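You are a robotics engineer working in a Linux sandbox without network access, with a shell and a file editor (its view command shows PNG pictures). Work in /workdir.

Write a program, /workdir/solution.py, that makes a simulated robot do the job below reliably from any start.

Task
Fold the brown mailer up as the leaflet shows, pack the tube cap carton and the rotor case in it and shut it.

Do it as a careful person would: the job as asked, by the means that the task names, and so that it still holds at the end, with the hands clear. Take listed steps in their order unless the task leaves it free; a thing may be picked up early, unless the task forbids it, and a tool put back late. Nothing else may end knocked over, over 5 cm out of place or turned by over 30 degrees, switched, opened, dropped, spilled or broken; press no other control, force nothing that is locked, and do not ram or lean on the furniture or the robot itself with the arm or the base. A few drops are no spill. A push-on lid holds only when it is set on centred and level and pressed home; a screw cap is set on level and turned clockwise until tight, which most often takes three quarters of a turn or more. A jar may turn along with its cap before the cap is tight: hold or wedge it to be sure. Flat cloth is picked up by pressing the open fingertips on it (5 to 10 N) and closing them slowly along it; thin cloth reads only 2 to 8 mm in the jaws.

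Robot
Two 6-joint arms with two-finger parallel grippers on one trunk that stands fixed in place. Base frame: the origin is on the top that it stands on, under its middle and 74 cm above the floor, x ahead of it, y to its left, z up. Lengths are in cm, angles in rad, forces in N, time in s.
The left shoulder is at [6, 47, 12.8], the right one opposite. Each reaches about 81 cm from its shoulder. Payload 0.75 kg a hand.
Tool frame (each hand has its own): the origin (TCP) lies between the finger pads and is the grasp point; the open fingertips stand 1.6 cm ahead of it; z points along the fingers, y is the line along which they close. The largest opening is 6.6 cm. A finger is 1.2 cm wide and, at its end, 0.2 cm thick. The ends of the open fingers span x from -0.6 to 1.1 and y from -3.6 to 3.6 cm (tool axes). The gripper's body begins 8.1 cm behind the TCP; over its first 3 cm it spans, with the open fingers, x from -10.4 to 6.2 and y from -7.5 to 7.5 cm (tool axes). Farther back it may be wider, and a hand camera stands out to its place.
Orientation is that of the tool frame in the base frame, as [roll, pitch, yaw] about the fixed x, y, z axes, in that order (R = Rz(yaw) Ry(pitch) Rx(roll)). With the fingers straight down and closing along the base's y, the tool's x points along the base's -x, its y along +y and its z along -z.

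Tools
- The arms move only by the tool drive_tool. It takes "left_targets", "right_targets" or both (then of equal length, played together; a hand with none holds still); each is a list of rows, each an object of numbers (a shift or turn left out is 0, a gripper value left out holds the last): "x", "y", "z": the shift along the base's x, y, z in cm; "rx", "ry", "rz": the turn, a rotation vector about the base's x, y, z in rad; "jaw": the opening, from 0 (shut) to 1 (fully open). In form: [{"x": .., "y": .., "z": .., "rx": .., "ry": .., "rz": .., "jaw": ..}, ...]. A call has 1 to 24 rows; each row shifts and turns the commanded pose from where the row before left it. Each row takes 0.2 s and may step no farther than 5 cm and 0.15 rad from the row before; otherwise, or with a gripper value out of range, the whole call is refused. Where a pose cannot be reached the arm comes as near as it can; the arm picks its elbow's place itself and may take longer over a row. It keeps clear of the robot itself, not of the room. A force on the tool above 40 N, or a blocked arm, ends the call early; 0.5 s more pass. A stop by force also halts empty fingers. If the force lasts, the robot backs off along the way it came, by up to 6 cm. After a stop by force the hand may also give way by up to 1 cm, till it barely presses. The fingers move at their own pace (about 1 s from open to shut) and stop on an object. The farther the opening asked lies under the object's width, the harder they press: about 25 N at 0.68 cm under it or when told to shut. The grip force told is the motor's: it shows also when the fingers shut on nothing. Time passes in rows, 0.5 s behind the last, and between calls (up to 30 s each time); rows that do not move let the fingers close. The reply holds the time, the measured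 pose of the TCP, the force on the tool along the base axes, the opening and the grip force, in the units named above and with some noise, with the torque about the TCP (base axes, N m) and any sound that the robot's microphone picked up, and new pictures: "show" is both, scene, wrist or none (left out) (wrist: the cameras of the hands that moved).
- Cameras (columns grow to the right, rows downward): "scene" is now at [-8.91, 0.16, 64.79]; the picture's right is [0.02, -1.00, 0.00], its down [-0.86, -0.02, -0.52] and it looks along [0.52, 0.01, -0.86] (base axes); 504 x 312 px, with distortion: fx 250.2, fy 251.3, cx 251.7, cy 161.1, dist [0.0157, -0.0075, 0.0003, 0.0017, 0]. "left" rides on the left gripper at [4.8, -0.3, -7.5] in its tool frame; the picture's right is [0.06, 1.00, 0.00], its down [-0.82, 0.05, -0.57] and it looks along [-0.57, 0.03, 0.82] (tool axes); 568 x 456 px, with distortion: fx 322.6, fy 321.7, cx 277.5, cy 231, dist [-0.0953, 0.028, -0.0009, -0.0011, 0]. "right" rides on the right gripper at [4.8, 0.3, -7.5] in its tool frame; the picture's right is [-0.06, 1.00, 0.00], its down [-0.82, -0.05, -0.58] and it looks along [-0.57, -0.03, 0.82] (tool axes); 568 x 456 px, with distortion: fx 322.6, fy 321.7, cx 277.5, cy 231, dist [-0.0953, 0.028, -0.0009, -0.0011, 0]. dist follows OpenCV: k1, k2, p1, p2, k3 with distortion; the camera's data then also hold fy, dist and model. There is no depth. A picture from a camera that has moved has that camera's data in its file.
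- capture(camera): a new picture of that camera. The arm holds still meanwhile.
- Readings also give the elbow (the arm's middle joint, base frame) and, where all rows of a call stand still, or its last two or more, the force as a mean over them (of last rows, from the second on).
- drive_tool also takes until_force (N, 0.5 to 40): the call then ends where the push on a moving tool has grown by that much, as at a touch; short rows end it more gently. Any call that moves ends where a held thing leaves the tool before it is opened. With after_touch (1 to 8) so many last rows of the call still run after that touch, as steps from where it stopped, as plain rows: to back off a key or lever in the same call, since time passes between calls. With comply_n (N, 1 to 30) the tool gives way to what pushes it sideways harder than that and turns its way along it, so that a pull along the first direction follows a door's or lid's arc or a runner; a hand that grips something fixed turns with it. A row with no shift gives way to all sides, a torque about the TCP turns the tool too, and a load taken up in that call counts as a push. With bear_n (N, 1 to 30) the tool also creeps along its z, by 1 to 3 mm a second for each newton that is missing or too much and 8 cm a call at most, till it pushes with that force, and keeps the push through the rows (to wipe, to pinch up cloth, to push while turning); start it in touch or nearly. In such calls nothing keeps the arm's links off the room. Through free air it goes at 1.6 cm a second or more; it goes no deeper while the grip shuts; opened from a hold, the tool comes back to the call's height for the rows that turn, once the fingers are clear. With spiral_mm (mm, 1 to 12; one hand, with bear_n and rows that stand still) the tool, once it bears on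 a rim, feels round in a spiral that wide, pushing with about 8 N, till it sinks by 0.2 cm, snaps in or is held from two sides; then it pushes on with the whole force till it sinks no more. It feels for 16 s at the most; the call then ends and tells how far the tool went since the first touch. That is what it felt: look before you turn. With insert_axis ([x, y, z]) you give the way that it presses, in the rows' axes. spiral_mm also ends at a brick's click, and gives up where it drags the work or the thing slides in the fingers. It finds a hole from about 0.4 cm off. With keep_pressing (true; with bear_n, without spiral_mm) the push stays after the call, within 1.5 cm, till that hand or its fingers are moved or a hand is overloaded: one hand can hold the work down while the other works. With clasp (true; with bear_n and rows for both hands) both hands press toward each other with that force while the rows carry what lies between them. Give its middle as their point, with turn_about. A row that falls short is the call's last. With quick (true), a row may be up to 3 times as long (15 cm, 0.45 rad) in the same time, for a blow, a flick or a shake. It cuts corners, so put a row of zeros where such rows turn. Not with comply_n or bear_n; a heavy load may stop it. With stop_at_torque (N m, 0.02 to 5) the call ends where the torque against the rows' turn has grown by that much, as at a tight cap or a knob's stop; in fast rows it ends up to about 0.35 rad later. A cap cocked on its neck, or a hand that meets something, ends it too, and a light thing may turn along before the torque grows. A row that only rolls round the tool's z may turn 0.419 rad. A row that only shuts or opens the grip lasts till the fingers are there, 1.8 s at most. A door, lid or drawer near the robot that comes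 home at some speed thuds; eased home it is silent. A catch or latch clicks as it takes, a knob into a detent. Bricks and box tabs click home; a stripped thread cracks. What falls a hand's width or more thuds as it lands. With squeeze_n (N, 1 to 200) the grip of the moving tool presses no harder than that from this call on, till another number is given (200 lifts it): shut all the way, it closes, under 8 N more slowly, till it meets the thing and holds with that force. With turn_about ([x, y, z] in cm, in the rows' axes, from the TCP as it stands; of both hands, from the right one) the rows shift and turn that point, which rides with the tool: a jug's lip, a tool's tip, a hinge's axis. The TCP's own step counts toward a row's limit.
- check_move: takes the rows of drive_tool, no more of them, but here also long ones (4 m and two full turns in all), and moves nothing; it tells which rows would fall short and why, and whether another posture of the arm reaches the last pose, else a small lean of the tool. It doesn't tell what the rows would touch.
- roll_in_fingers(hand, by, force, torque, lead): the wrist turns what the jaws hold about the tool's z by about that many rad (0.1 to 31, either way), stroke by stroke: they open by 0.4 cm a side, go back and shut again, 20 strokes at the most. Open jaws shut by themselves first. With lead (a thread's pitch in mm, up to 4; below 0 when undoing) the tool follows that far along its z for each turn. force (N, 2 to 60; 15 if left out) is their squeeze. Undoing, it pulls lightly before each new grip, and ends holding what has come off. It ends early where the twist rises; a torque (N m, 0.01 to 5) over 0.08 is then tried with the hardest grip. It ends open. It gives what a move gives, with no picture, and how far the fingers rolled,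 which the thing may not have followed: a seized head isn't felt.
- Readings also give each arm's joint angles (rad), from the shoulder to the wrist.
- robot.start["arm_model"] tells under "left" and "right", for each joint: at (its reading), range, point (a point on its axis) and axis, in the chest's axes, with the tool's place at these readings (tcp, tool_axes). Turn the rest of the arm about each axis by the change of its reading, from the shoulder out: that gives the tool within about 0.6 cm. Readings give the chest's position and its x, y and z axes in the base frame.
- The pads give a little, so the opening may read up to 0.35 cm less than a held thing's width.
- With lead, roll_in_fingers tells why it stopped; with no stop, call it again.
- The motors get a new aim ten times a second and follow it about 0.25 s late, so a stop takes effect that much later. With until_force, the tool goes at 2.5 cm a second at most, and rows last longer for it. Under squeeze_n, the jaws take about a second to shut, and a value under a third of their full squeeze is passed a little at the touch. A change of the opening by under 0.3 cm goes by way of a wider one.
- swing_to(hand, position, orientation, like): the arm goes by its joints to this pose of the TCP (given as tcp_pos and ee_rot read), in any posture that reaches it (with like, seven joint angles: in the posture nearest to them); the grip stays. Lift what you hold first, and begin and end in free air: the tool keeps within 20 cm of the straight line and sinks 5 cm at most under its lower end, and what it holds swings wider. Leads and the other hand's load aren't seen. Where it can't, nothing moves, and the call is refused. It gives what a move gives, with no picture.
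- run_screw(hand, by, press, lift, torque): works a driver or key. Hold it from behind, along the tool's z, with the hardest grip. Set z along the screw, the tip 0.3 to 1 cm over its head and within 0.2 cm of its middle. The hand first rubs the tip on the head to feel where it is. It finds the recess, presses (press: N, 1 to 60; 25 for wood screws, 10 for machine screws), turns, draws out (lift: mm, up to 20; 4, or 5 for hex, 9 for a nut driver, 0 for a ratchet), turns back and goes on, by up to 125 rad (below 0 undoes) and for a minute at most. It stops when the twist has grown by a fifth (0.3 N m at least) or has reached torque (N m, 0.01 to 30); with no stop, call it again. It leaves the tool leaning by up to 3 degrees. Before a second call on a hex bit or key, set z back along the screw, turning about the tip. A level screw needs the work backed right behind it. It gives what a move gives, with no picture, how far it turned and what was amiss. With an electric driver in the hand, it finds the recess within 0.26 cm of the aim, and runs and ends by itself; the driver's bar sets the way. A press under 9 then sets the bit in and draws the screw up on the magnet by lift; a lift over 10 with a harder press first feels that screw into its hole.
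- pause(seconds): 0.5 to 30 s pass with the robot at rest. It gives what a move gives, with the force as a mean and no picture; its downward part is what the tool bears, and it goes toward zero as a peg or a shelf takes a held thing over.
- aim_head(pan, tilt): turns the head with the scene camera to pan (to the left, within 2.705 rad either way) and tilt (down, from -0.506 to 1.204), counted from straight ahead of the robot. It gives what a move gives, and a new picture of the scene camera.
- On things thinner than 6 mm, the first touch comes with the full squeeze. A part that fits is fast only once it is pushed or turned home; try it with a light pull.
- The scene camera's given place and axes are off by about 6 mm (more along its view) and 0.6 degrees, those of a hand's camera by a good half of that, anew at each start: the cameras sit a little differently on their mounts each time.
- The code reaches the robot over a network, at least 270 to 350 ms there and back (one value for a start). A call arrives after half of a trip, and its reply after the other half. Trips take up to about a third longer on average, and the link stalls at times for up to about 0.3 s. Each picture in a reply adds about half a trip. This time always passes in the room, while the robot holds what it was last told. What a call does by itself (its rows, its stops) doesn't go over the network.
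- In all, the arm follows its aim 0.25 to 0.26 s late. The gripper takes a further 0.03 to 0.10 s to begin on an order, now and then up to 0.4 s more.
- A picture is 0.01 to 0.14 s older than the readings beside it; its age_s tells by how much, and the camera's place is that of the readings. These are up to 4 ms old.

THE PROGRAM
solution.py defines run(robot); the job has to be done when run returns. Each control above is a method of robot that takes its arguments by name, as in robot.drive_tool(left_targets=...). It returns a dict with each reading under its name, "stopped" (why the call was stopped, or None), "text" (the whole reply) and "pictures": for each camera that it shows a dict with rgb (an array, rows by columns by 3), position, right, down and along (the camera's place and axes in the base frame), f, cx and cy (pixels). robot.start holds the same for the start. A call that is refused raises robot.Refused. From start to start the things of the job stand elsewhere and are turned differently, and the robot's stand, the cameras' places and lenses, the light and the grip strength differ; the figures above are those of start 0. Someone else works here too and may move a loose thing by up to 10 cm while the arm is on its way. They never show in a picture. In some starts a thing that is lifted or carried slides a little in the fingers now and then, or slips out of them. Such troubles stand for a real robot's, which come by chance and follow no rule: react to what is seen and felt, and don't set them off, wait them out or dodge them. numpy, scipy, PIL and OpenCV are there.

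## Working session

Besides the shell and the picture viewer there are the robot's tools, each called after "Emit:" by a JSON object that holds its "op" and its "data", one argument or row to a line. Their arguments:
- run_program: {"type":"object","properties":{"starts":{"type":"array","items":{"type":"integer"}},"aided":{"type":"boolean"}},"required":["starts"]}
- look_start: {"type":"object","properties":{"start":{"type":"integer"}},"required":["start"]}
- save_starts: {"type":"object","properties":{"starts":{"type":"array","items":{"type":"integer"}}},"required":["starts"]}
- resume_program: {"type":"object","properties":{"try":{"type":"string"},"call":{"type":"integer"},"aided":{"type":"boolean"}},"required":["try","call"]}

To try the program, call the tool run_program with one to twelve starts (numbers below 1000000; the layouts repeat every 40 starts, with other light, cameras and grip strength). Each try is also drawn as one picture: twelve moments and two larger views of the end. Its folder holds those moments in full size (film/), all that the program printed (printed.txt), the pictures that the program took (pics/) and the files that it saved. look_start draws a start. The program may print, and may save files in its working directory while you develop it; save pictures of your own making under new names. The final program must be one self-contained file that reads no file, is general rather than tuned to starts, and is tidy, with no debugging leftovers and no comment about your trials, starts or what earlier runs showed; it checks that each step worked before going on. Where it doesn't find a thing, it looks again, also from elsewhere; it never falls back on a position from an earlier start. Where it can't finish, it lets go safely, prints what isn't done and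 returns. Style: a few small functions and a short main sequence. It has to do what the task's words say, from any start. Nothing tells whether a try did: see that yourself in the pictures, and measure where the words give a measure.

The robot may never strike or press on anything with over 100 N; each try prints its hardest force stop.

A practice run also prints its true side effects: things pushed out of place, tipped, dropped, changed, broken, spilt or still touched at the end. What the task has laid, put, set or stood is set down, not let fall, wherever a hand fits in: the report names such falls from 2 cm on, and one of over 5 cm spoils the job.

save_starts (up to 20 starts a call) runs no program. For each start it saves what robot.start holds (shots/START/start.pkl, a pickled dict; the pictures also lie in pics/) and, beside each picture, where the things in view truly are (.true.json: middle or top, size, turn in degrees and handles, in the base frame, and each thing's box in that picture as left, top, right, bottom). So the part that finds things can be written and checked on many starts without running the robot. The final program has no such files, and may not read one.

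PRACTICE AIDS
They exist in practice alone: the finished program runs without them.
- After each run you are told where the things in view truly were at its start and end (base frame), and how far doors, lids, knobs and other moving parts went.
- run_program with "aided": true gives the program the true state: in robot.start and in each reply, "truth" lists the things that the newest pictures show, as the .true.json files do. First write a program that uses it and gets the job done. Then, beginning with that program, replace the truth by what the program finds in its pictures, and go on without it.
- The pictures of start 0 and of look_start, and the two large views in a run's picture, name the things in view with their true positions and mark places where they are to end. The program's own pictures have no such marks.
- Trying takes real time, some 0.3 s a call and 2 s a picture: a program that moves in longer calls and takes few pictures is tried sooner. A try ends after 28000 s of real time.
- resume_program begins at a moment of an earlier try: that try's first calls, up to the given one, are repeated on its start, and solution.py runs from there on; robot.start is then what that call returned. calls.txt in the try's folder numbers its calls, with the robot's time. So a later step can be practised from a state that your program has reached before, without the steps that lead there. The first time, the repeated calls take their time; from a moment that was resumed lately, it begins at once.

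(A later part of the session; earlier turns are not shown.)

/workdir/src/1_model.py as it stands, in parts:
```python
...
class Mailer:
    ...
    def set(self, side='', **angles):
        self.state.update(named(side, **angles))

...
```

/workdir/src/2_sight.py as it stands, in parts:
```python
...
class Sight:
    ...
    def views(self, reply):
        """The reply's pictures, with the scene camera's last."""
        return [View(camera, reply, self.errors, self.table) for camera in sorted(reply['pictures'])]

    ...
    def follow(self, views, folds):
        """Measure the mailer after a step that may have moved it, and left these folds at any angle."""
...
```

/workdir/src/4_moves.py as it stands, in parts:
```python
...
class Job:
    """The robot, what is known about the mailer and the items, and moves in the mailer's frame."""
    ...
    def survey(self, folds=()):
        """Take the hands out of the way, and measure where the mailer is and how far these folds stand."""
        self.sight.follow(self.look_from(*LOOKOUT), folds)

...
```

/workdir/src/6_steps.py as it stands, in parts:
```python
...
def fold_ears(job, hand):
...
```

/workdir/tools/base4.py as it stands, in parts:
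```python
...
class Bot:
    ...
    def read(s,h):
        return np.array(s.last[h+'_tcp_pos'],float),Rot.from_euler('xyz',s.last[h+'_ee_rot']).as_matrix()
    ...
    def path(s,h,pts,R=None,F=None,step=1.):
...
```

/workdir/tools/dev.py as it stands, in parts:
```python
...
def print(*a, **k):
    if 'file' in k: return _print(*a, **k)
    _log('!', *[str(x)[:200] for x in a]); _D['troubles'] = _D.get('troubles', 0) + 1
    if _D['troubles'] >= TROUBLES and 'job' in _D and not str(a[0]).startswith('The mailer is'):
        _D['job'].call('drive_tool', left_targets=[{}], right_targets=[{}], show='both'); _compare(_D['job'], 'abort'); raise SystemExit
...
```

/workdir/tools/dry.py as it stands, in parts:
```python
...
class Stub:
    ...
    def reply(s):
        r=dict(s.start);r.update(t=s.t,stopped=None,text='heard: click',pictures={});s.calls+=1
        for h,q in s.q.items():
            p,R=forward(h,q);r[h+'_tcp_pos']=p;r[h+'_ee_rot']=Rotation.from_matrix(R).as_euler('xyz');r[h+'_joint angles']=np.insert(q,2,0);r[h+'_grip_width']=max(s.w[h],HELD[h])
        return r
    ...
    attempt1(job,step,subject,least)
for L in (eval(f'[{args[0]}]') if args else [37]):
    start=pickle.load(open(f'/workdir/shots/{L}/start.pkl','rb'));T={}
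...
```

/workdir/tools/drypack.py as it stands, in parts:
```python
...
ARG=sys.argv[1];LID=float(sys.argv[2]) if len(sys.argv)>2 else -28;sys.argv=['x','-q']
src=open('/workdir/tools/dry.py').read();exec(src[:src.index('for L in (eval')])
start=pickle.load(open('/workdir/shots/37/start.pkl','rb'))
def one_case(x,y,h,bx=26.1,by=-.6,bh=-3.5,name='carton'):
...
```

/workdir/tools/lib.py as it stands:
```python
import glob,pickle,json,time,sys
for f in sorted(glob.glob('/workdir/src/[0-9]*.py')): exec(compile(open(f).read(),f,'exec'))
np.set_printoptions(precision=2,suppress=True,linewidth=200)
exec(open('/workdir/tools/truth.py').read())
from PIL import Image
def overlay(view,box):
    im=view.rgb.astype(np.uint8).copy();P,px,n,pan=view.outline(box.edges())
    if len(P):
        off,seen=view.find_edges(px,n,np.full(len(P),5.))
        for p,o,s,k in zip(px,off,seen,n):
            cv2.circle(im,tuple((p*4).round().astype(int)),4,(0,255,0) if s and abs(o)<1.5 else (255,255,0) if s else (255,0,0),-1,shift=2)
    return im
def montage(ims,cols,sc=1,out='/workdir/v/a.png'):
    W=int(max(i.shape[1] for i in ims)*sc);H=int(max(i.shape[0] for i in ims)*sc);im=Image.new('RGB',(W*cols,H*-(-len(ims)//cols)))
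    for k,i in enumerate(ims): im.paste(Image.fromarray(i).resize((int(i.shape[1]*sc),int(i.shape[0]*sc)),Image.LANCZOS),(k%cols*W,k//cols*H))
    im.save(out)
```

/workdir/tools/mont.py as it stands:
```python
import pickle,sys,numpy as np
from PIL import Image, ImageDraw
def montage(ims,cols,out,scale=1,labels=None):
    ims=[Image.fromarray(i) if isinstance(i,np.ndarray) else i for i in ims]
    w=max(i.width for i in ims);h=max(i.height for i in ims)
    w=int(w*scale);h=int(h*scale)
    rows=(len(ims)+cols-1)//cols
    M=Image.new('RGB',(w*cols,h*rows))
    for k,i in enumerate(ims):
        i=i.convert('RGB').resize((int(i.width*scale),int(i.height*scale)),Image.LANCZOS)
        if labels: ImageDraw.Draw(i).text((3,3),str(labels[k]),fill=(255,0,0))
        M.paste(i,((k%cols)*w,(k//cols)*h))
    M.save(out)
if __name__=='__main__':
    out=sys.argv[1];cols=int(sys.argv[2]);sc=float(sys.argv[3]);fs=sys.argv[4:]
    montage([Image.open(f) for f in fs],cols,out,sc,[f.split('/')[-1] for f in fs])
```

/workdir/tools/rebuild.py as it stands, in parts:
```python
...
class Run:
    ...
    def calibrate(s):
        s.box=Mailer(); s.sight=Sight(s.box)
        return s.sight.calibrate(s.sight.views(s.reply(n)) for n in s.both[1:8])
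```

```bash
cd /workdir && python3 - <<'E'
import glob,os,sys,json
sys.path.insert(0,'/workdir/tools')
from mont import montage
from PIL import Image
d='/workdir/runs/092_start150/pics'
fs=[f for f in sorted(glob.glob(d+'/*.png')) if 168<=int(os.path.basename(f)[:3])<=190 and 'scene' not in f]
for f in fs: print(os.path.basename(f),json.load(open(f[:-3]+'json'))['position'])
montage([Image.open(f) for f in fs],4,'/tmp/m.png',.65,[os.path.basename(f) for f in fs])
E
timeout 500 python3 tools/dry.py 30 -f -v 2>&1 | sed -n '/== fold_ears left/,/== fold_ears right/p' | cut -c1-100 | head -30; grep -n "def inverse" -B2 -A28 src/1_model.py | head -60
```

```text
168_left.png [29.14, 29.32, 24.23]
168_right.png [28.62, -30.14, 24.4]
169_right.png [26.16, -20.13, 12.74]
171_left.png [16.42, 22.34, 13.7]
180_left.png [39.61, 18.88, 15.54]
190_left.png [29.35, 29.37, 24.19]
190_right.png [28.53, -30.23, 24.58]
== fold_ears left 365s 136
365  approach:173<hold:12<hold_side:144 r {}
367  hold:13<hold_side:144<fold_ears:97 r {}
370  approach:173<pinch:115<fold_ears:101 l {}
372  pinch:116<fold_ears:101 l {}
374  pinch:117<fold_ears:101 l {}
376  carry:133<fold_ears:102 l {}
395  release:22<fold_ears:103 l {}
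397  approach:173<pinch:115<fold_ears:101 l {}
401  pinch:116<fold_ears:101 l {}
403  pinch:117<fold_ears:101 l {}
404  carry:133<fold_ears:102 l {}
424  release:22<fold_ears:103 l {}
426  release:22<fold_ears:104 r {}
429  look_from:164<survey:169 l {}
429  look_from:164<survey:169 r {}
== fold_ears right 433s 158
138-
139-
140:def inverse(hand, place, rotation, wrist):
141-    """Joint angles for a tool pose, the wrist bent down (1) or up (-1); None out of reach."""
142-    k, upper = -SIDE[hand], np.hypot(6, 30)
143-    x, y, z = place - WRIST_TO_TCP * rotation[:, 2] - shoulder(hand)
144-    reach = norm([x, y, z])
145-    if not 7 < reach < upper + 29.7:
146-        return None
147-    rise, swivel = np.arctan2(z, np.hypot(x, y)), np.arctan2(y, x)
148-    q2 = np.pi / 2 - rise - np.arccos((upper ** 2 + reach ** 2 - 900) / (2 * upper * reach)) - np.arctan2(6, 30)
149-    pitch = np.arccos((900 + reach ** 2 - upper ** 2) / (60 * reach)) - rise
150-    m = (spin(Z * swivel) @ spin(V * pitch)).T @ rotation @ FLANGE.T
151-    q = np.array([k * swivel, q2, np.pi / 2 + pitch - q2, k * np.arctan2(wrist * m[1, 0], -wrist * m[2, 0]),
152-                  wrist * np.arccos(np.clip(m[0, 0], -1, 1)), k * np.arctan2(wrist * m[0, 1], wrist * m[0, 2])])
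153-    return q if np.all((LIMITS[:, 0] <= q) & (q <= LIMITS[:, 1])) else None
154-
155-
156-def lead(hand, q, way):
157-    """How far the soft joints must be aimed beyond q for their sag and their friction."""
158-    _, rotation, points, axes = chain(hand, q)
159-
160-    def moment(point):
161-        return -np.cross(axes, point - points)[:, 2] / 100
162-
163-    wrist = points[3]
164-    load = (6.63 * moment(points[2]) * [1, 1, 0, 0, 0, 0] + 12 * moment(wrist) * [1, 1, 1, 0, 0, 0]
165-            + moment(wrist + 91 * rotation[:, 2] - 7.85 * rotation[:, 0]) - moment(wrist))
166-    return (way * abs(load) * [0, 1.45, 0, 0, 0, 0] - load * [0, 2.66, 2.44, 7.56, 2.52, 0]) / 1000 + way * STICTION
167-
168-
```

View /tmp/m.png

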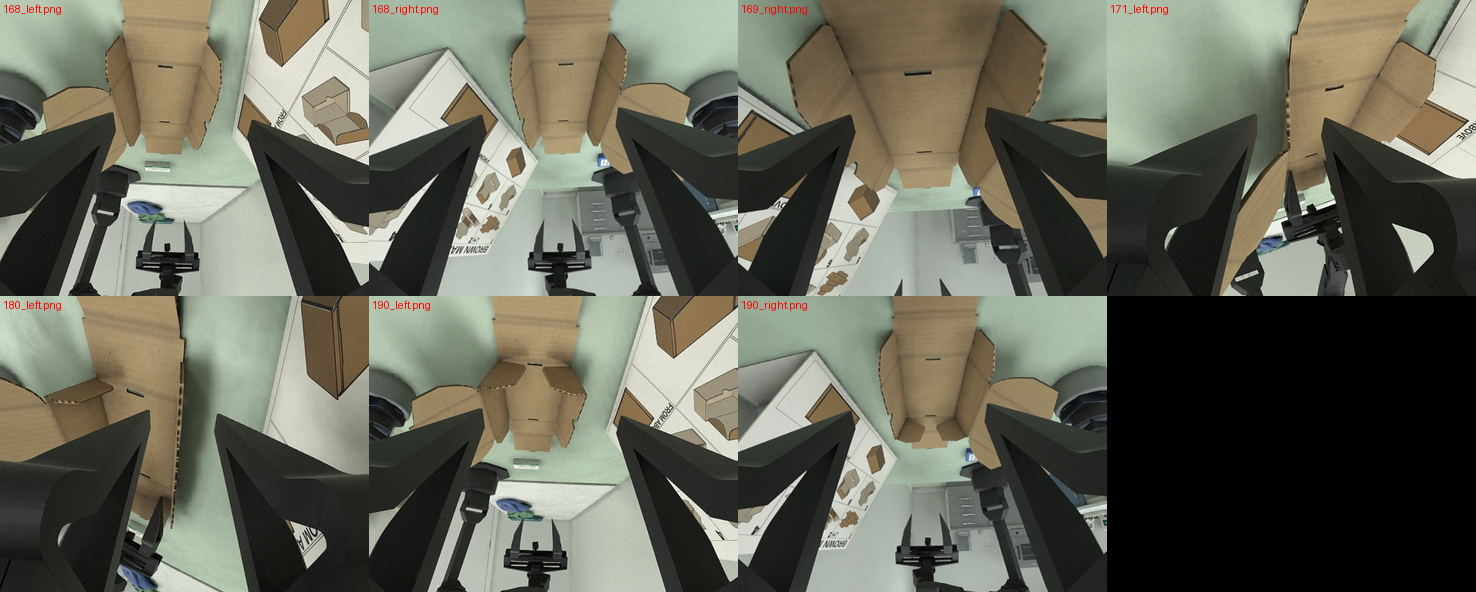

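```bash
cd /workdir && cat > /tmp/ears.py <<'E'
import sys,io,contextlib
sys.argv=['x','-q','-f']
src=open('/workdir/tools/dry.py').read();exec(src[:src.index('for L in (eval')])
start=pickle.load(open('/workdir/shots/37/start.pkl','rb'))
for LEAF in ((47.9,9.6,-81),(51.1,1.3,-92)):
  for x,front in ((26.5,74),(26.5,68),(26.5,62),(27,62),(25.5,68)):
    stub=Stub(start);job=Job(stub);b=job.box;b.set(x=x,front=front,back=72,lid=-28,left_wing=5);PREV={}
    with contextlib.redirect_stdout(io.StringIO()): job.survey()
    out=io.StringIO()
    with contextlib.redirect_stdout(out): fold_ears(job,'left');job.survey();fold_ears(job,'right')
    print(LEAF,x,front,[(l.split()[1][:8],l.split()[2],float(re.search(r'LEAF: (-?[\d.]+)',l)[1])+1) for l in out.getvalue().split('\n') if 'LEAF:' in l])
E
python3 /tmp/ears.py; cat > /tmp/r150.py <<'E'
exec(open('/workdir/tools/rebuild.py').read())
import shutil
R=Run('/workdir/runs/092_start150',30); R.calibrate(); b=R.box
b.set(x=26.5,y=0,heading=0,front=68,back=72,lid=-28)
for n in (168,):
    v=R.sight.views(R.reply(n)); R.sight.follow(v,['front','back','lid']); print({k:round(float(b[k]),1) for k in ('x','y','heading','front','back','lid')})
E
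python3 /tmp/r150.py
```

```text
(47.9, 9.6, -81) 26.5 74 [('pinch:11', 'l', 1.8), ('pinch:11', 'l', 1.8)]
(47.9, 9.6, -81) 26.5 68 [('approach', 'l', 1.9), ('pinch:11', 'l', 0.09999999999999998), ('pinch:11', 'l', 0.09999999999999998), ('carry:13', 'l', 1.1)]
(47.9, 9.6, -81) 26.5 62 [('approach', 'l', -0.6000000000000001), ('pinch:11', 'l', -1.6), ('pinch:11', 'l', -1.6), ('carry:13', 'l', -0.6000000000000001)]
(47.9, 9.6, -81) 27 62 [('approach', 'l', -1.1), ('pinch:11', 'l', -2.1), ('pinch:11', 'l', -2.1), ('carry:13', 'l', -1.1), ('release:', 'l', 1.8)]
(47.9, 9.6, -81) 25.5 68 [('pinch:11', 'l', 1.1), ('pinch:11', 'l', 1.1)]
(51.1, 1.3, -92) 26.5 74 []
(51.1, 1.3, -92) 26.5 68 []
(51.1, 1.3, -92) 26.5 62 []
(51.1, 1.3, -92) 27 62 [('pinch:11', 'r', 1.6), ('pinch:11', 'r', 1.6)]
(51.1, 1.3, -92) 25.5 68 []
{'x': 26.6, 'y': -0.2, 'heading': -1.0, 'front': 64.9, 'back': 70.1, 'lid': -27.2}
```

```bash
cd /workdir; python3 - <<'E'
import ast,re,collections
s=open('solution.py').read();t=ast.parse(s)
defs=[]
for n in ast.walk(t):
    if isinstance(n,(ast.FunctionDef,ast.ClassDef)): defs.append(n.name)
for n in t.body:
    if isinstance(n,ast.Assign): defs+=[x.id for x in ast.walk(n) if isinstance(x,ast.Name) and isinstance(x.ctx,ast.Store)]
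    if isinstance(n,(ast.Import,ast.ImportFrom)): defs+=[(a.asname or a.name) for a in n.names]
c=collections.Counter(re.findall(r'\w+',s))
print('unused',[d for d in defs if c[d]<2])
for f in ast.walk(t):
    if isinstance(f,ast.FunctionDef):
        st={x.id for x in ast.walk(f) if isinstance(x,ast.Name) and isinstance(x.ctx,ast.Store)}|{a.arg for a in f.args.args}
        ld={x.id for x in ast.walk(f) if isinstance(x,ast.Name) and isinstance(x.ctx,ast.Load)}
        if st-ld-{'_','self'}: print(f.name,st-ld)
print(max(map(len,s.split('\n'))),[l for l in s.split('\n') if re.search(r'truth|open\(|pickle|start \d|run \d|debug|TODO|imwrite|save',l)])
E
sed -n 1,22p solution.py; grep -n "print(" solution.py | cut -c1-130
```

```text
unused ['run', '__getitem__']
120 []
"""Folds the brown mailer as its leaflet shows, packs the carton and the case in it and shuts it.

Lengths are in cm and forces in N. Fold and lean angles are in degrees, joint angles in rad.
Moves are given in the mailer's frame: u towards its front wall, v to the left, z up.
"""
import re
from typing import NamedTuple

import cv2
import numpy as np
from numpy.linalg import norm
from scipy.ndimage import uniform_filter1d
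from scipy.spatial.transform import Rotation

U, V, Z = np.eye(3)
SIDE = {'left': 1, 'right': -1}
OTHER = {'left': 'right', 'right': 'left'}


class Trouble(Exception):
    """A step cannot go on as it was planned."""

1481:            print(f'The {hand} hand could not draw back: {trouble}.')
1502:        print(f'{step.__name__} ({subject}): {complaint or "it did not take"}.')
1513:        print('The mailer is folded, packed and shut.')
1516:        print(f'Stopped: {trouble}. Not done:', ', '.join(f'{step.__name__} ({what})' for step, what, _ in remaining))
```

Emit:
{"op": "run_program", "data": {
  "starts": [160,161,122,125,127,129,134,136,137,178,139,185]
}}

```text
start 160: the program ran to its end; ended at 1172 s after 384 calls; force stops 0; side effects: none; picture: runs/093_start160/film.png
truly, at the start (base frame, cm): brown mailer middle [15.8, 2.7, 0.2], turned 126.0 degrees; tube cap carton middle [18.4, 31.3, 0.9], turned 28.0 degrees; brown mailer inside top [15.5, 2.5, 0.3], turned 126.0 degrees; rotor case middle [13.3, -26.3, 0.9], turned -7.0 degrees; brown mailer left inner wall middle [26.2, -11.6, 0.2], turned to -0.0 degrees (shut 90.0, open 0.0); brown mailer left wall top middle [24.4, -9.1, 0.2], turned to -0.0 degrees (shut 90.0, open 0.0); brown mailer left front ear middle [28.2, -0.9, 0.2], turned to -0.0 degrees (shut 90.0, open 0.0); brown mailer left outer wall middle [22.4, -6.4, 0.2], turned to -0.0 degrees (shut 90.0, open 0.0); brown mailer left back ear middle [15.4, -10.2, 0.2], turned to 0.0 degrees (shut 90.0, open 0.0); brown mailer front wall middle [22.3, 7.5, 0.2], turned to 0.0 degrees (shut 90.0, open 0.0); brown mailer right front ear middle [16.2, 15.7, 0.2], turned to -0.0 degrees (shut 90.0, open 0.0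); brown mailer left lid wing middle [8.3, -14.3, 0.2], turned to 0.0 degrees (shut 90.0, open 0.0); brown mailer back wall middle [9.2, -2.0, 0.2], turned to -0.0 degrees (shut 90.0, open 0.0); brown mailer right outer wall middle [9.1, 11.9, 0.2], turned to -0.0 degrees (shut 90.0, open 0.0); brown mailer right wall top middle [7.2, 14.5, 0.2], turned to -0.0 degrees (shut 90.0, open 0.0); brown mailer right inner wall middle [5.3, 17.1, 0.2], turned to -0.0 degrees (shut 90.0, open 0.0)
truly, at the end (base frame, cm): brown mailer left wall top middle [27.4, -8.3, 6.0], turned to 93.5 degrees (shut 90.0, open 0.0); brown mailer right wall top middle [25.6, 7.7, 6.0], turned to 95.0 degrees (shut 90.0, open 0.0); brown mailer left outer wall middle [27.5, -8.6, 3.1], turned to 89.5 degrees (shut 90.0, open 0.0); brown mailer right outer wall middle [25.6, 8.0, 3.1], turned to 89.5 degrees (shut 90.0, open 0.0); brown mailer left lid wing middle [27.1, -7.5, 3.7], turned to 90.8 degrees (shut 90.0, open 0.0); brown mailer left inner wall middle [27.4, -7.9, 3.1], turned to 85.7 degrees (shut 90.0, open 0.0); brown mailer right lid wing middle [25.5, 6.8, 3.7], turned to 92.0 degrees (shut 90.0, open 0.0); brown mailer right inner wall middle [25.7, 7.3, 3.1], turned to 84.3 degrees (shut 90.0, open 0.0); brown mailer lid middle [26.4, -0.3, 5.8], turned to 92.3 degrees (shut 90.0, open 0.0); brown mailer front wall middle [31.6, 0.3, 3.1], turned to 90.2 degrees (shut 90.0, open 0.0); brown mailer tuck flap middle [31.3, 0.2, 3.0], turned to 87.2 degrees (shut 90.0, open 0.0); brown mailer back wall middle [21.4, -0.9, 3.1], turned to 90.3 degrees (shut 90.0, open 0.0)
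truly, parts that move: brown mailer left inner wall turns from 90 (shut) to 0 (open) degrees: -0 at the start, -0 to 107.4 on the way, 85.7 at the end; brown mailer left wall top turns from 90 (shut) to 0 (open) degrees: -0 at the start, -2.2 to 99 on the way, 93.5 at the end; brown mailer left front ear turns from 90 (shut) to 0 (open) degrees: -0 at the start, -3.4 to 139.6 on the way, 89.4 at the end; brown mailer left outer wall turns from 90 (shut) to 0 (open) degrees: -0 at the start, -0.2 to 90.5 on the way, 89.5 at the end; brown mailer left back ear turns from 90 (shut) to 0 (open) degrees: 0 at the start, -5.5 to 144.5 on the way, 89.4 at the end; brown mailer front wall turns from 90 (shut) to 0 (open) degrees: 0 at the start, 0 to 121.7 on the way, 90.2 at the end; brown mailer right front ear turns from 90 (shut) to 0 (open) degrees: -0 at the start, -0.8 to 147.4 on the way, 89.5 at the end; brown mailer left lid wing turns from 90 (shut) to 0 (open) degrees: 0 at the start, -1.4 to 172 on the way, 90.8 at the end
crease_front_wall (right): it did not take.
crease_front_wall (right): it did not take.
crease_wing (left): it did not take.
The mailer is folded, packed and shut.

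start 161: the program ran to its end; ended at 1044 s after 331 calls; force stops 0; side effects: none; picture: runs/093_start161/film.png
truly, at the start (base frame, cm): brown mailer middle [18.4, 4.6, 0.2], turned 88.0 degrees; tube cap carton middle [19.8, 34.9, 0.9], turned -60.0 degrees; brown mailer inside top [18.0, 4.6, 0.3], turned 88.0 degrees; rotor case middle [26.2, -25.6, 0.9], turned -13.0 degrees; brown mailer left front ear middle [26.0, -5.9, 0.2], turned to -0.0 degrees (shut 90.0, open 0.0); brown mailer front wall middle [26.5, 4.3, 0.2], turned to 0.0 degrees (shut 90.0, open 0.0); brown mailer left outer wall middle [18.0, -6.7, 0.2], turned to -0.0 degrees (shut 90.0, open 0.0); brown mailer left wall top middle [17.9, -10.0, 0.2], turned to -0.0 degrees (shut 90.0, open 0.0); brown mailer left inner wall middle [17.8, -13.1, 0.2], turned to -0.0 degrees (shut 90.0, open 0.0); brown mailer right front ear middle [26.7, 14.6, 0.2], turned to -0.0 degrees (shut 90.0, open 0.0); brown mailer right inner wall middle [19.1, 22.4, 0.2], turned to -0.0 degrees (shut 90.0, open 0.0); brown mailer right wall top middle [18.9, 19.2, 0.2], turned to -0.0 degrees (shut 90.0, open 0.0); brown mailer right outer wall middle [18.8, 15.9, 0.2], turned to -0.0 degrees (shut 90.0, open 0.0); brown mailer left back ear middle [10.1, -5.3, 0.2], turned to 0.0 degrees (shut 90.0, open 0.0); brown mailer back wall middle [10.3, 4.9, 0.2], turned to -0.0 degrees (shut 90.0, open 0.0); brown mailer right back ear middle [10.8, 15.1, 0.2], turned to 0.0 degrees (shut 90.0, open 0.0)
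truly, at the end (base frame, cm): brown mailer left wall top middle [26.0, -9.2, 6.1], turned to 88.3 degrees (shut 90.0, open 0.0); brown mailer right wall top middle [26.9, 6.8, 6.0], turned to 95.0 degrees (shut 90.0, open 0.0); brown mailer left outer wall middle [25.9, -9.5, 3.1], turned to 89.5 degrees (shut 90.0, open 0.0); brown mailer left lid wing middle [25.9, -8.4, 3.7], turned to 90.5 degrees (shut 90.0, open 0.0); brown mailer left inner wall middle [26.0, -8.8, 3.2], turned to 91.0 degrees (shut 90.0, open 0.0); brown mailer right outer wall middle [27.0, 7.1, 3.1], turned to 89.5 degrees (shut 90.0, open 0.0); brown mailer right lid wing middle [26.8, 5.9, 3.7], turned to 92.5 degrees (shut 90.0, open 0.0); brown mailer right inner wall middle [26.9, 6.4, 3.1], turned to 84.3 degrees (shut 90.0, open 0.0); brown mailer lid middle [26.4, -1.2, 5.8], turned to 91.5 degrees (shut 90.0, open 0.0); brown mailer front wall middle [31.6, -1.5, 3.1], turned to 89.3 degrees (shut 90.0, open 0.0); brown mailer tuck flap middle [31.3, -1.5, 3.0], turned to 88.0 degrees (shut 90.0, open 0.0); brown mailer back wall middle [21.4, -0.9, 3.1], turned to 91.1 degrees (shut 90.0, open 0.0)
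truly, parts that move: brown mailer left front ear turns from 90 (shut) to 0 (open) degrees: -0 at the start, -1 to 144.2 on the way, 89.4 at the end; brown mailer front wall turns from 90 (shut) to 0 (open) degrees: 0 at the start, 0 to 123.8 on the way, 89.3 at the end; brown mailer left outer wall turns from 90 (shut) to 0 (open) degrees: -0 at the start, -1.1 to 90.4 on the way, 89.5 at the end; brown mailer left wall top turns from 90 (shut) to 0 (open) degrees: -0 at the start, -0.9 to 96.2 on the way, 88.3 at the end; brown mailer left inner wall turns from 90 (shut) to 0 (open) degrees: -0 at the start, -0 to 109.7 on the way, 91 at the end; brown mailer right front ear turns from 90 (shut) to 0 (open) degrees: -0 at the start, -0.7 to 144.9 on the way, 89.9 at the end; brown mailer right inner wall turns from 90 (shut) to 0 (open) degrees: -0 at the start, -0 to 100.1 on the way, 84.3 at the end; brown mailer right wall top turns from 90 (shut) to 0 (open) degrees: -0 at the start, -1.5 to 98.6 on the way, 95 at the end
The mailer is folded, packed and shut.

start 122: the program ran to its end; ended at 1051 s after 334 calls; force stops 0; side effects: none; picture: runs/093_start122/film.png
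truly, at the start (base frame, cm): brown mailer middle [22.2, -1.8, 0.2], turned 88.0 degrees; tube cap carton middle [18.8, 25.7, 0.9], turned 65.0 degrees; brown mailer inside top [21.8, -1.8, 0.3], turned 88.0 degrees; rotor case middle [32.5, -26.9, 0.9], turned -149.0 degrees; brown mailer left front ear middle [29.8, -12.3, 0.2], turned to -0.0 degrees (shut 90.0, open 0.0); brown mailer right front ear middle [30.6, 8.1, 0.2], turned to -0.0 degrees (shut 90.0, open 0.0); brown mailer right inner wall middle [22.9, 16.0, 0.2], turned to -0.0 degrees (shut 90.0, open 0.0); brown mailer left inner wall middle [21.5, -19.6, 0.2], turned to -0.0 degrees (shut 90.0, open 0.0); brown mailer left wall top middle [21.6, -16.4, 0.2], turned to -0.0 degrees (shut 90.0, open 0.0); brown mailer right wall top middle [22.8, 12.8, 0.2], turned to -0.0 degrees (shut 90.0, open 0.0); brown mailer left outer wall middle [21.8, -13.1, 0.2], turned to -0.0 degrees (shut 90.0, open 0.0); brown mailer right outer wall middle [22.7, 9.5, 0.2], turned to -0.0 degrees (shut 90.0, open 0.0); brown mailer front wall middle [30.3, -2.1, 0.2], turned to 0.0 degrees (shut 90.0, open 0.0); brown mailer left back ear middle [13.9, -11.7, 0.2], turned to 0.0 degrees (shut 90.0, open 0.0); brown mailer right back ear middle [14.7, 8.8, 0.2], turned to 0.0 degrees (shut 90.0, open 0.0); brown mailer back wall middle [14.1, -1.5, 0.2], turned to -0.0 degrees (shut 90.0, open 0.0)
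truly, at the end (base frame, cm): brown mailer left wall top middle [25.2, -8.5, 6.1], turned to 84.5 degrees (shut 90.0, open 0.0); brown mailer right wall top middle [25.9, 7.5, 6.1], turned to 83.5 degrees (shut 90.0, open 0.0); brown mailer left outer wall middle [25.2, -8.9, 3.1], turned to 89.5 degrees (shut 90.0, open 0.0); brown mailer left inner wall middle [25.2, -8.2, 3.3], turned to 94.8 degrees (shut 90.0, open 0.0); brown mailer left lid wing middle [25.0, -7.6, 3.7], turned to 92.4 degrees (shut 90.0, open 0.0); brown mailer right outer wall middle [25.9, 7.8, 3.1], turned to 89.6 degrees (shut 90.0, open 0.0); brown mailer right inner wall middle [25.8, 7.1, 3.3], turned to 95.7 degrees (shut 90.0, open 0.0); brown mailer right lid wing middle [25.6, 6.6, 3.7], turned to 91.1 degrees (shut 90.0, open 0.0); brown mailer lid middle [25.4, -0.5, 5.8], turned to 92.3 degrees (shut 90.0, open 0.0); brown mailer front wall middle [30.7, -0.8, 3.1], turned to 90.1 degrees (shut 90.0, open 0.0); brown mailer tuck flap middle [30.4, -0.7, 3.0], turned to 87.2 degrees (shut 90.0, open 0.0); brown mailer back wall middle [20.4, -0.3, 3.1], turned to 90.3 degrees (shut 90.0, open 0.0)
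truly, parts that move: brown mailer left front ear turns from 90 (shut) to 0 (open) degrees: -0 at the start, -1.6 to 144.4 on the way, 89.4 at the end; brown mailer right front ear turns from 90 (shut) to 0 (open) degrees: -0 at the start, -0.3 to 144.2 on the way, 89.6 at the end; brown mailer right inner wall turns from 90 (shut) to 0 (open) degrees: -0 at the start, -0 to 105.8 on the way, 95.7 at the end; brown mailer left inner wall turns from 90 (shut) to 0 (open) degrees: -0 at the start, -0 to 109.9 on the way, 94.8 at the end; brown mailer left wall top turns from 90 (shut) to 0 (open) degrees: -0 at the start, -1.7 to 89.2 on the way, 84.5 at the end; brown mailer right wall top turns from 90 (shut) to 0 (open) degrees: -0 at the start, -2.1 to 98.3 on the way, 83.5 at the end; brown mailer left outer wall turns from 90 (shut) to 0 (open) degrees: -0 at the start, -0.7 to 90.4 on the way, 89.5 at the end; brown mailer right outer wall turns from 90 (shut) to 0 (open) degrees: -0 at the start, -0.2 to 90.5 on the way, 89.6 at the end
The mailer is folded, packed and shut.

start 125: the program ran to its end; ended at 1244 s after 396 calls; force stops 0; side effects: none; picture: runs/093_start125/film.png
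truly, at the start (base frame, cm): brown mailer middle [24.4, 0.7, 0.2], turned 106.0 degrees; tube cap carton middle [18.3, 35.9, 0.9], turned 156.0 degrees; brown mailer inside top [24.0, 0.6, 0.3], turned 106.0 degrees; rotor case middle [3.4, -20.3, 0.9], turned -8.0 degrees; brown mailer left front ear middle [34.9, -6.9, 0.2], turned to -0.0 degrees (shut 90.0, open 0.0); brown mailer left outer wall middle [27.6, -10.1, 0.2], turned to -0.0 degrees (shut 90.0, open 0.0); brown mailer left wall top middle [28.5, -13.3, 0.2], turned to -0.0 degrees (shut 90.0, open 0.0); brown mailer left inner wall middle [29.4, -16.3, 0.2], turned to -0.0 degrees (shut 90.0, open 0.0); brown mailer front wall middle [32.1, 3.0, 0.2], turned to 0.0 degrees (shut 90.0, open 0.0); brown mailer left back ear middle [19.6, -11.3, 0.2], turned to 0.0 degrees (shut 90.0, open 0.0); brown mailer right front ear middle [29.1, 12.8, 0.2], turned to -0.0 degrees (shut 90.0, open 0.0); brown mailer back wall middle [16.6, -1.6, 0.2], turned to -0.0 degrees (shut 90.0, open 0.0); brown mailer right inner wall middle [19.4, 17.8, 0.2], turned to -0.0 degrees (shut 90.0, open 0.0); brown mailer right wall top middle [20.3, 14.7, 0.2], turned to -0.0 degrees (shut 90.0, open 0.0); brown mailer right outer wall middle [21.2, 11.6, 0.2], turned to -0.0 degrees (shut 90.0, open 0.0); brown mailer left lid wing middle [11.6, -12.8, 0.2], turned to 0.0 degrees (shut 90.0, open 0.0)
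truly, at the end (base frame, cm): brown mailer middle [32.0, -0.4, 0.2], turned 86.0 degrees; tube cap carton middle [18.3, 35.9, 0.9], turned 156.0 degrees; brown mailer inside top [31.6, -0.4, 0.3], turned 86.0 degrees; rotor case middle [3.4, -20.3, 0.9], turned -8.0 degrees; brown mailer right inner wall middle [33.2, 17.2, 1.1], turned to 17.6 degrees (shut 90.0, open 0.0); brown mailer left inner wall middle [30.9, -18.0, 1.0], turned to 17.5 degrees (shut 90.0, open 0.0); brown mailer right wall top middle [33.0, 14.2, 0.2], turned to 0.5 degrees (shut 90.0, open 0.0); brown mailer left wall top middle [31.1, -15.0, 0.2], turned to 0.5 degrees (shut 90.0, open 0.0); brown mailer left front ear middle [37.6, -11.0, 2.7], turned to 0.0 degrees (shut 90.0, open 0.0); brown mailer right front ear middle [39.0, 9.4, 2.7], turned to 0.0 degrees (shut 90.0, open 0.0); brown mailer right outer wall middle [32.8, 10.9, 0.2], turned to 0.0 degrees (shut 90.0, open 0.0); brown mailer right back ear middle [24.8, 10.3, 0.2], turned to 0.3 degrees (shut 90.0, open 0.0); brown mailer left outer wall middle [31.3, -11.7, 0.2], turned to 0.0 degrees (shut 90.0, open 0.0); brown mailer left back ear middle [23.4, -10.1, 0.2], turned to 0.2 degrees (shut 90.0, open 0.0); brown mailer right lid wing middle [16.6, 9.7, 1.2], turned to 29.3 degrees (shut 90.0, open 0.0); brown mailer left lid wing middle [15.4, -8.7, 0.2], turned to 0.1 degrees (shut 90.0, open 0.0)
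truly, parts that move: brown mailer left front ear turns from 90 (shut) to 0 (open) degrees: -0 at the start, -0 to 0.1 on the way, 0 at the end; brown mailer left outer wall turns from 90 (shut) to 0 (open) degrees: -0 at the start, -0.2 to 0.2 on the way, 0 at the end; brown mailer left wall top turns from 90 (shut) to 0 (open) degrees: -0 at the start, -0.6 to 1 on the way, 0.5 at the end; brown mailer left inner wall turns from 90 (shut) to 0 (open) degrees: -0 at the start, -0 to 44.7 on the way, 17.5 at the end; brown mailer front wall turns from 90 (shut) to 0 (open) degrees: 0 at the start, 0 to 120.3 on the way, 66.4 at the end; brown mailer left back ear turns from 90 (shut) to 0 (open) degrees: 0 at the start, 0 to 0.3 on the way, 0.2 at the end; brown mailer right front ear turns from 90 (shut) to 0 (open) degrees: -0 at the start, -0 to 0.1 on the way, 0 at the end; brown mailer back wall turns from 90 (shut) to 0 (open) degrees: -0 at the start, -0.1 to 1.9 on the way, -0 at the end
crease_wing (left): it did not take.
crease_wing (left): it did not take.
crease_wing (left): it did not take.
crease_wing (left): it did not take.
crease_wing (left): it did not take.
crease_wing (left): it did not take.
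crease_wing (left): it did not take.
crease_wing (left): it did not take.
fold_back_wall (left): the left hand missed its grip.
fold_back_wall (left): the left hand missed its grip.
fold_back_wall (left): the left hand missed its grip.
fold_back_wall (left): the left hand missed its grip.
fold_back_wall (left): the left hand missed its grip.
fold_back_wall (left): the left hand missed its grip.
fold_back_wall (left): the left hand missed its grip.
fold_back_wall (left): the left hand missed its grip.
fold_back_wall (left): the left hand missed its grip.
fold_back_wall (left): the left hand missed its grip.
Stopped: fold_back_wall (left) keeps failing. Not done: fold_back_wall (left), fold_ears (left), fold_ears (right), raise_side (left), roll_side (left), raise_side (right), roll_side (right), fold_flap (left), fold_wing (left), fold_wing (right), pack (carton), pack (case), shut_lid (right)

start 127: the program ran to its end; ended at 1019 s after 322 calls; force stops 0; side effects: none; picture: runs/093_start127/film.png
truly, at the start (base frame, cm): brown mailer middle [18.1, -7.5, 0.2], turned 109.0 degrees; tube cap carton middle [19.5, 37.5, 0.9], turned 174.0 degrees; brown mailer inside top [17.8, -7.6, 0.3], turned 109.0 degrees; rotor case middle [23.1, -40.6, 0.9], turned -165.0 degrees; brown mailer right front ear middle [22.3, 4.8, 0.2], turned to -0.0 degrees (shut 90.0, open 0.0); brown mailer front wall middle [25.8, -4.8, 0.2], turned to 0.0 degrees (shut 90.0, open 0.0); brown mailer left front ear middle [29.0, -14.6, 0.2], turned to -0.0 degrees (shut 90.0, open 0.0); brown mailer right outer wall middle [14.4, 3.2, 0.2], turned to -0.0 degrees (shut 90.0, open 0.0); brown mailer right wall top middle [13.3, 6.3, 0.2], turned to -0.0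 degrees (shut 90.0, open 0.0); brown mailer right inner wall middle [12.3, 9.3, 0.2], turned to -0.0 degrees (shut 90.0, open 0.0); brown mailer left wall top middle [22.9, -21.3, 0.2], turned to -0.0 degrees (shut 90.0, open 0.0); brown mailer left inner wall middle [24.0, -24.3, 0.2], turned to -0.0 degrees (shut 90.0, open 0.0); brown mailer left outer wall middle [21.8, -18.2, 0.2], turned to -0.0 degrees (shut 90.0, open 0.0); brown mailer left back ear middle [14.0, -19.8, 0.2], turned to 0.0 degrees (shut 90.0, open 0.0); brown mailer right back ear middle [7.3, -0.4, 0.2], turned to 0.0 degrees (shut 90.0, open 0.0); brown mailer back wall middle [10.5, -10.2, 0.2], turned to -0.0 degrees (shut 90.0, open 0.0)
truly, at the end (base frame, cm): brown mailer left wall top middle [25.1, -9.3, 6.1], turned to 84.1 degrees (shut 90.0, open 0.0); brown mailer right wall top middle [25.6, 6.7, 6.0], turned to 94.4 degrees (shut 90.0, open 0.0); brown mailer left outer wall middle [25.1, -9.7, 3.1], turned to 89.6 degrees (shut 90.0, open 0.0); brown mailer left lid wing middle [25.0, -8.5, 3.7], turned to 90.8 degrees (shut 90.0, open 0.0); brown mailer left inner wall middle [25.2, -8.9, 3.3], turned to 95.2 degrees (shut 90.0, open 0.0); brown mailer right outer wall middle [25.6, 7.0, 3.1], turned to 89.6 degrees (shut 90.0, open 0.0); brown mailer right lid wing middle [25.4, 5.9, 3.7], turned to 90.4 degrees (shut 90.0, open 0.0); brown mailer right inner wall middle [25.5, 6.3, 3.1], turned to 84.8 degrees (shut 90.0, open 0.0); brown mailer lid middle [25.3, -1.3, 5.8], turned to 91.4 degrees (shut 90.0, open 0.0); brown mailer front wall middle [30.5, -1.4, 3.1], turned to 89.2 degrees (shut 90.0, open 0.0); brown mailer tuck flap middle [30.2, -1.4, 3.0], turned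 to 88.1 degrees (shut 90.0, open 0.0); brown mailer back wall middle [20.3, -1.2, 3.1], turned to 91.2 degrees (shut 90.0, open 0.0)
truly, parts that move: brown mailer right front ear turns from 90 (shut) to 0 (open) degrees: -0 at the start, -0.6 to 145.2 on the way, 89.6 at the end; brown mailer front wall turns from 90 (shut) to 0 (open) degrees: 0 at the start, 0 to 123 on the way, 89.2 at the end; brown mailer left front ear turns from 90 (shut) to 0 (open) degrees: -0 at the start, -1.4 to 143.1 on the way, 89.4 at the end; brown mailer right outer wall turns from 90 (shut) to 0 (open) degrees: -0 at the start, -0.2 to 90.4 on the way, 89.6 at the end; brown mailer right wall top turns from 90 (shut) to 0 (open) degrees: -0 at the start, -2.4 to 98.6 on the way, 94.4 at the end; brown mailer right inner wall turns from 90 (shut) to 0 (open) degrees: -0 at the start, -0 to 102.2 on the way, 84.8 at the end; brown mailer left wall top turns from 90 (shut) to 0 (open) degrees: -0 at the start, -2.1 to 97.9 on the way, 84.1 at the end; brown mailer left inner wall turns from 90 (shut) to 0 (open) degrees: -0 at the start, -0 to 110.1 on the way, 95.2 at the end
The mailer is folded, packed and shut.

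start 129: the program ran to its end; ended at 941 s after 302 calls; force stops 0; side effects: none; picture: runs/093_start129/film.png
truly, at the start (base frame, cm): brown mailer middle [17.5, -5.2, 0.2], turned 57.0 degrees; tube cap carton middle [21.7, 31.3, 0.9], turned -11.0 degrees; brown mailer inside top [17.2, -5.0, 0.3], turned 57.0 degrees; rotor case middle [25.6, -42.0, 0.9], turned -29.0 degrees; brown mailer right front ear middle [29.7, -0.8, 0.2], turned to -0.0 degrees (shut 90.0, open 0.0); brown mailer right outer wall middle [23.6, 4.4, 0.2], turned to -0.0 degrees (shut 90.0, open 0.0); brown mailer right wall top middle [25.4, 7.1, 0.2], turned to -0.0 degrees (shut 90.0, open 0.0); brown mailer right inner wall middle [27.1, 9.8, 0.2], turned to -0.0 degrees (shut 90.0, open 0.0); brown mailer front wall middle [24.3, -9.5, 0.2], turned to 0.0 degrees (shut 90.0, open 0.0); brown mailer right back ear middle [16.3, 7.8, 0.2], turned to 0.0 degrees (shut 90.0, open 0.0); brown mailer back wall middle [10.7, -0.8, 0.2], turned to -0.0 degrees (shut 90.0, open 0.0); brown mailer right lid wing middle [9.0, 11.4, 0.2], turned to 0.0 degrees (shut 90.0, open 0.0); brown mailer left front ear middle [18.7, -18.1, 0.2], turned to -0.0 degrees (shut 90.0, open 0.0); brown mailer left outer wall middle [11.4, -14.7, 0.2], turned to -0.0 degrees (shut 90.0, open 0.0); brown mailer lid middle [4.0, 3.5, 0.2], turned to -0.0 degrees (shut 90.0, open 0.0); brown mailer left back ear middle [5.3, -9.5, 0.2], turned to 0.0 degrees (shut 90.0, open 0.0)
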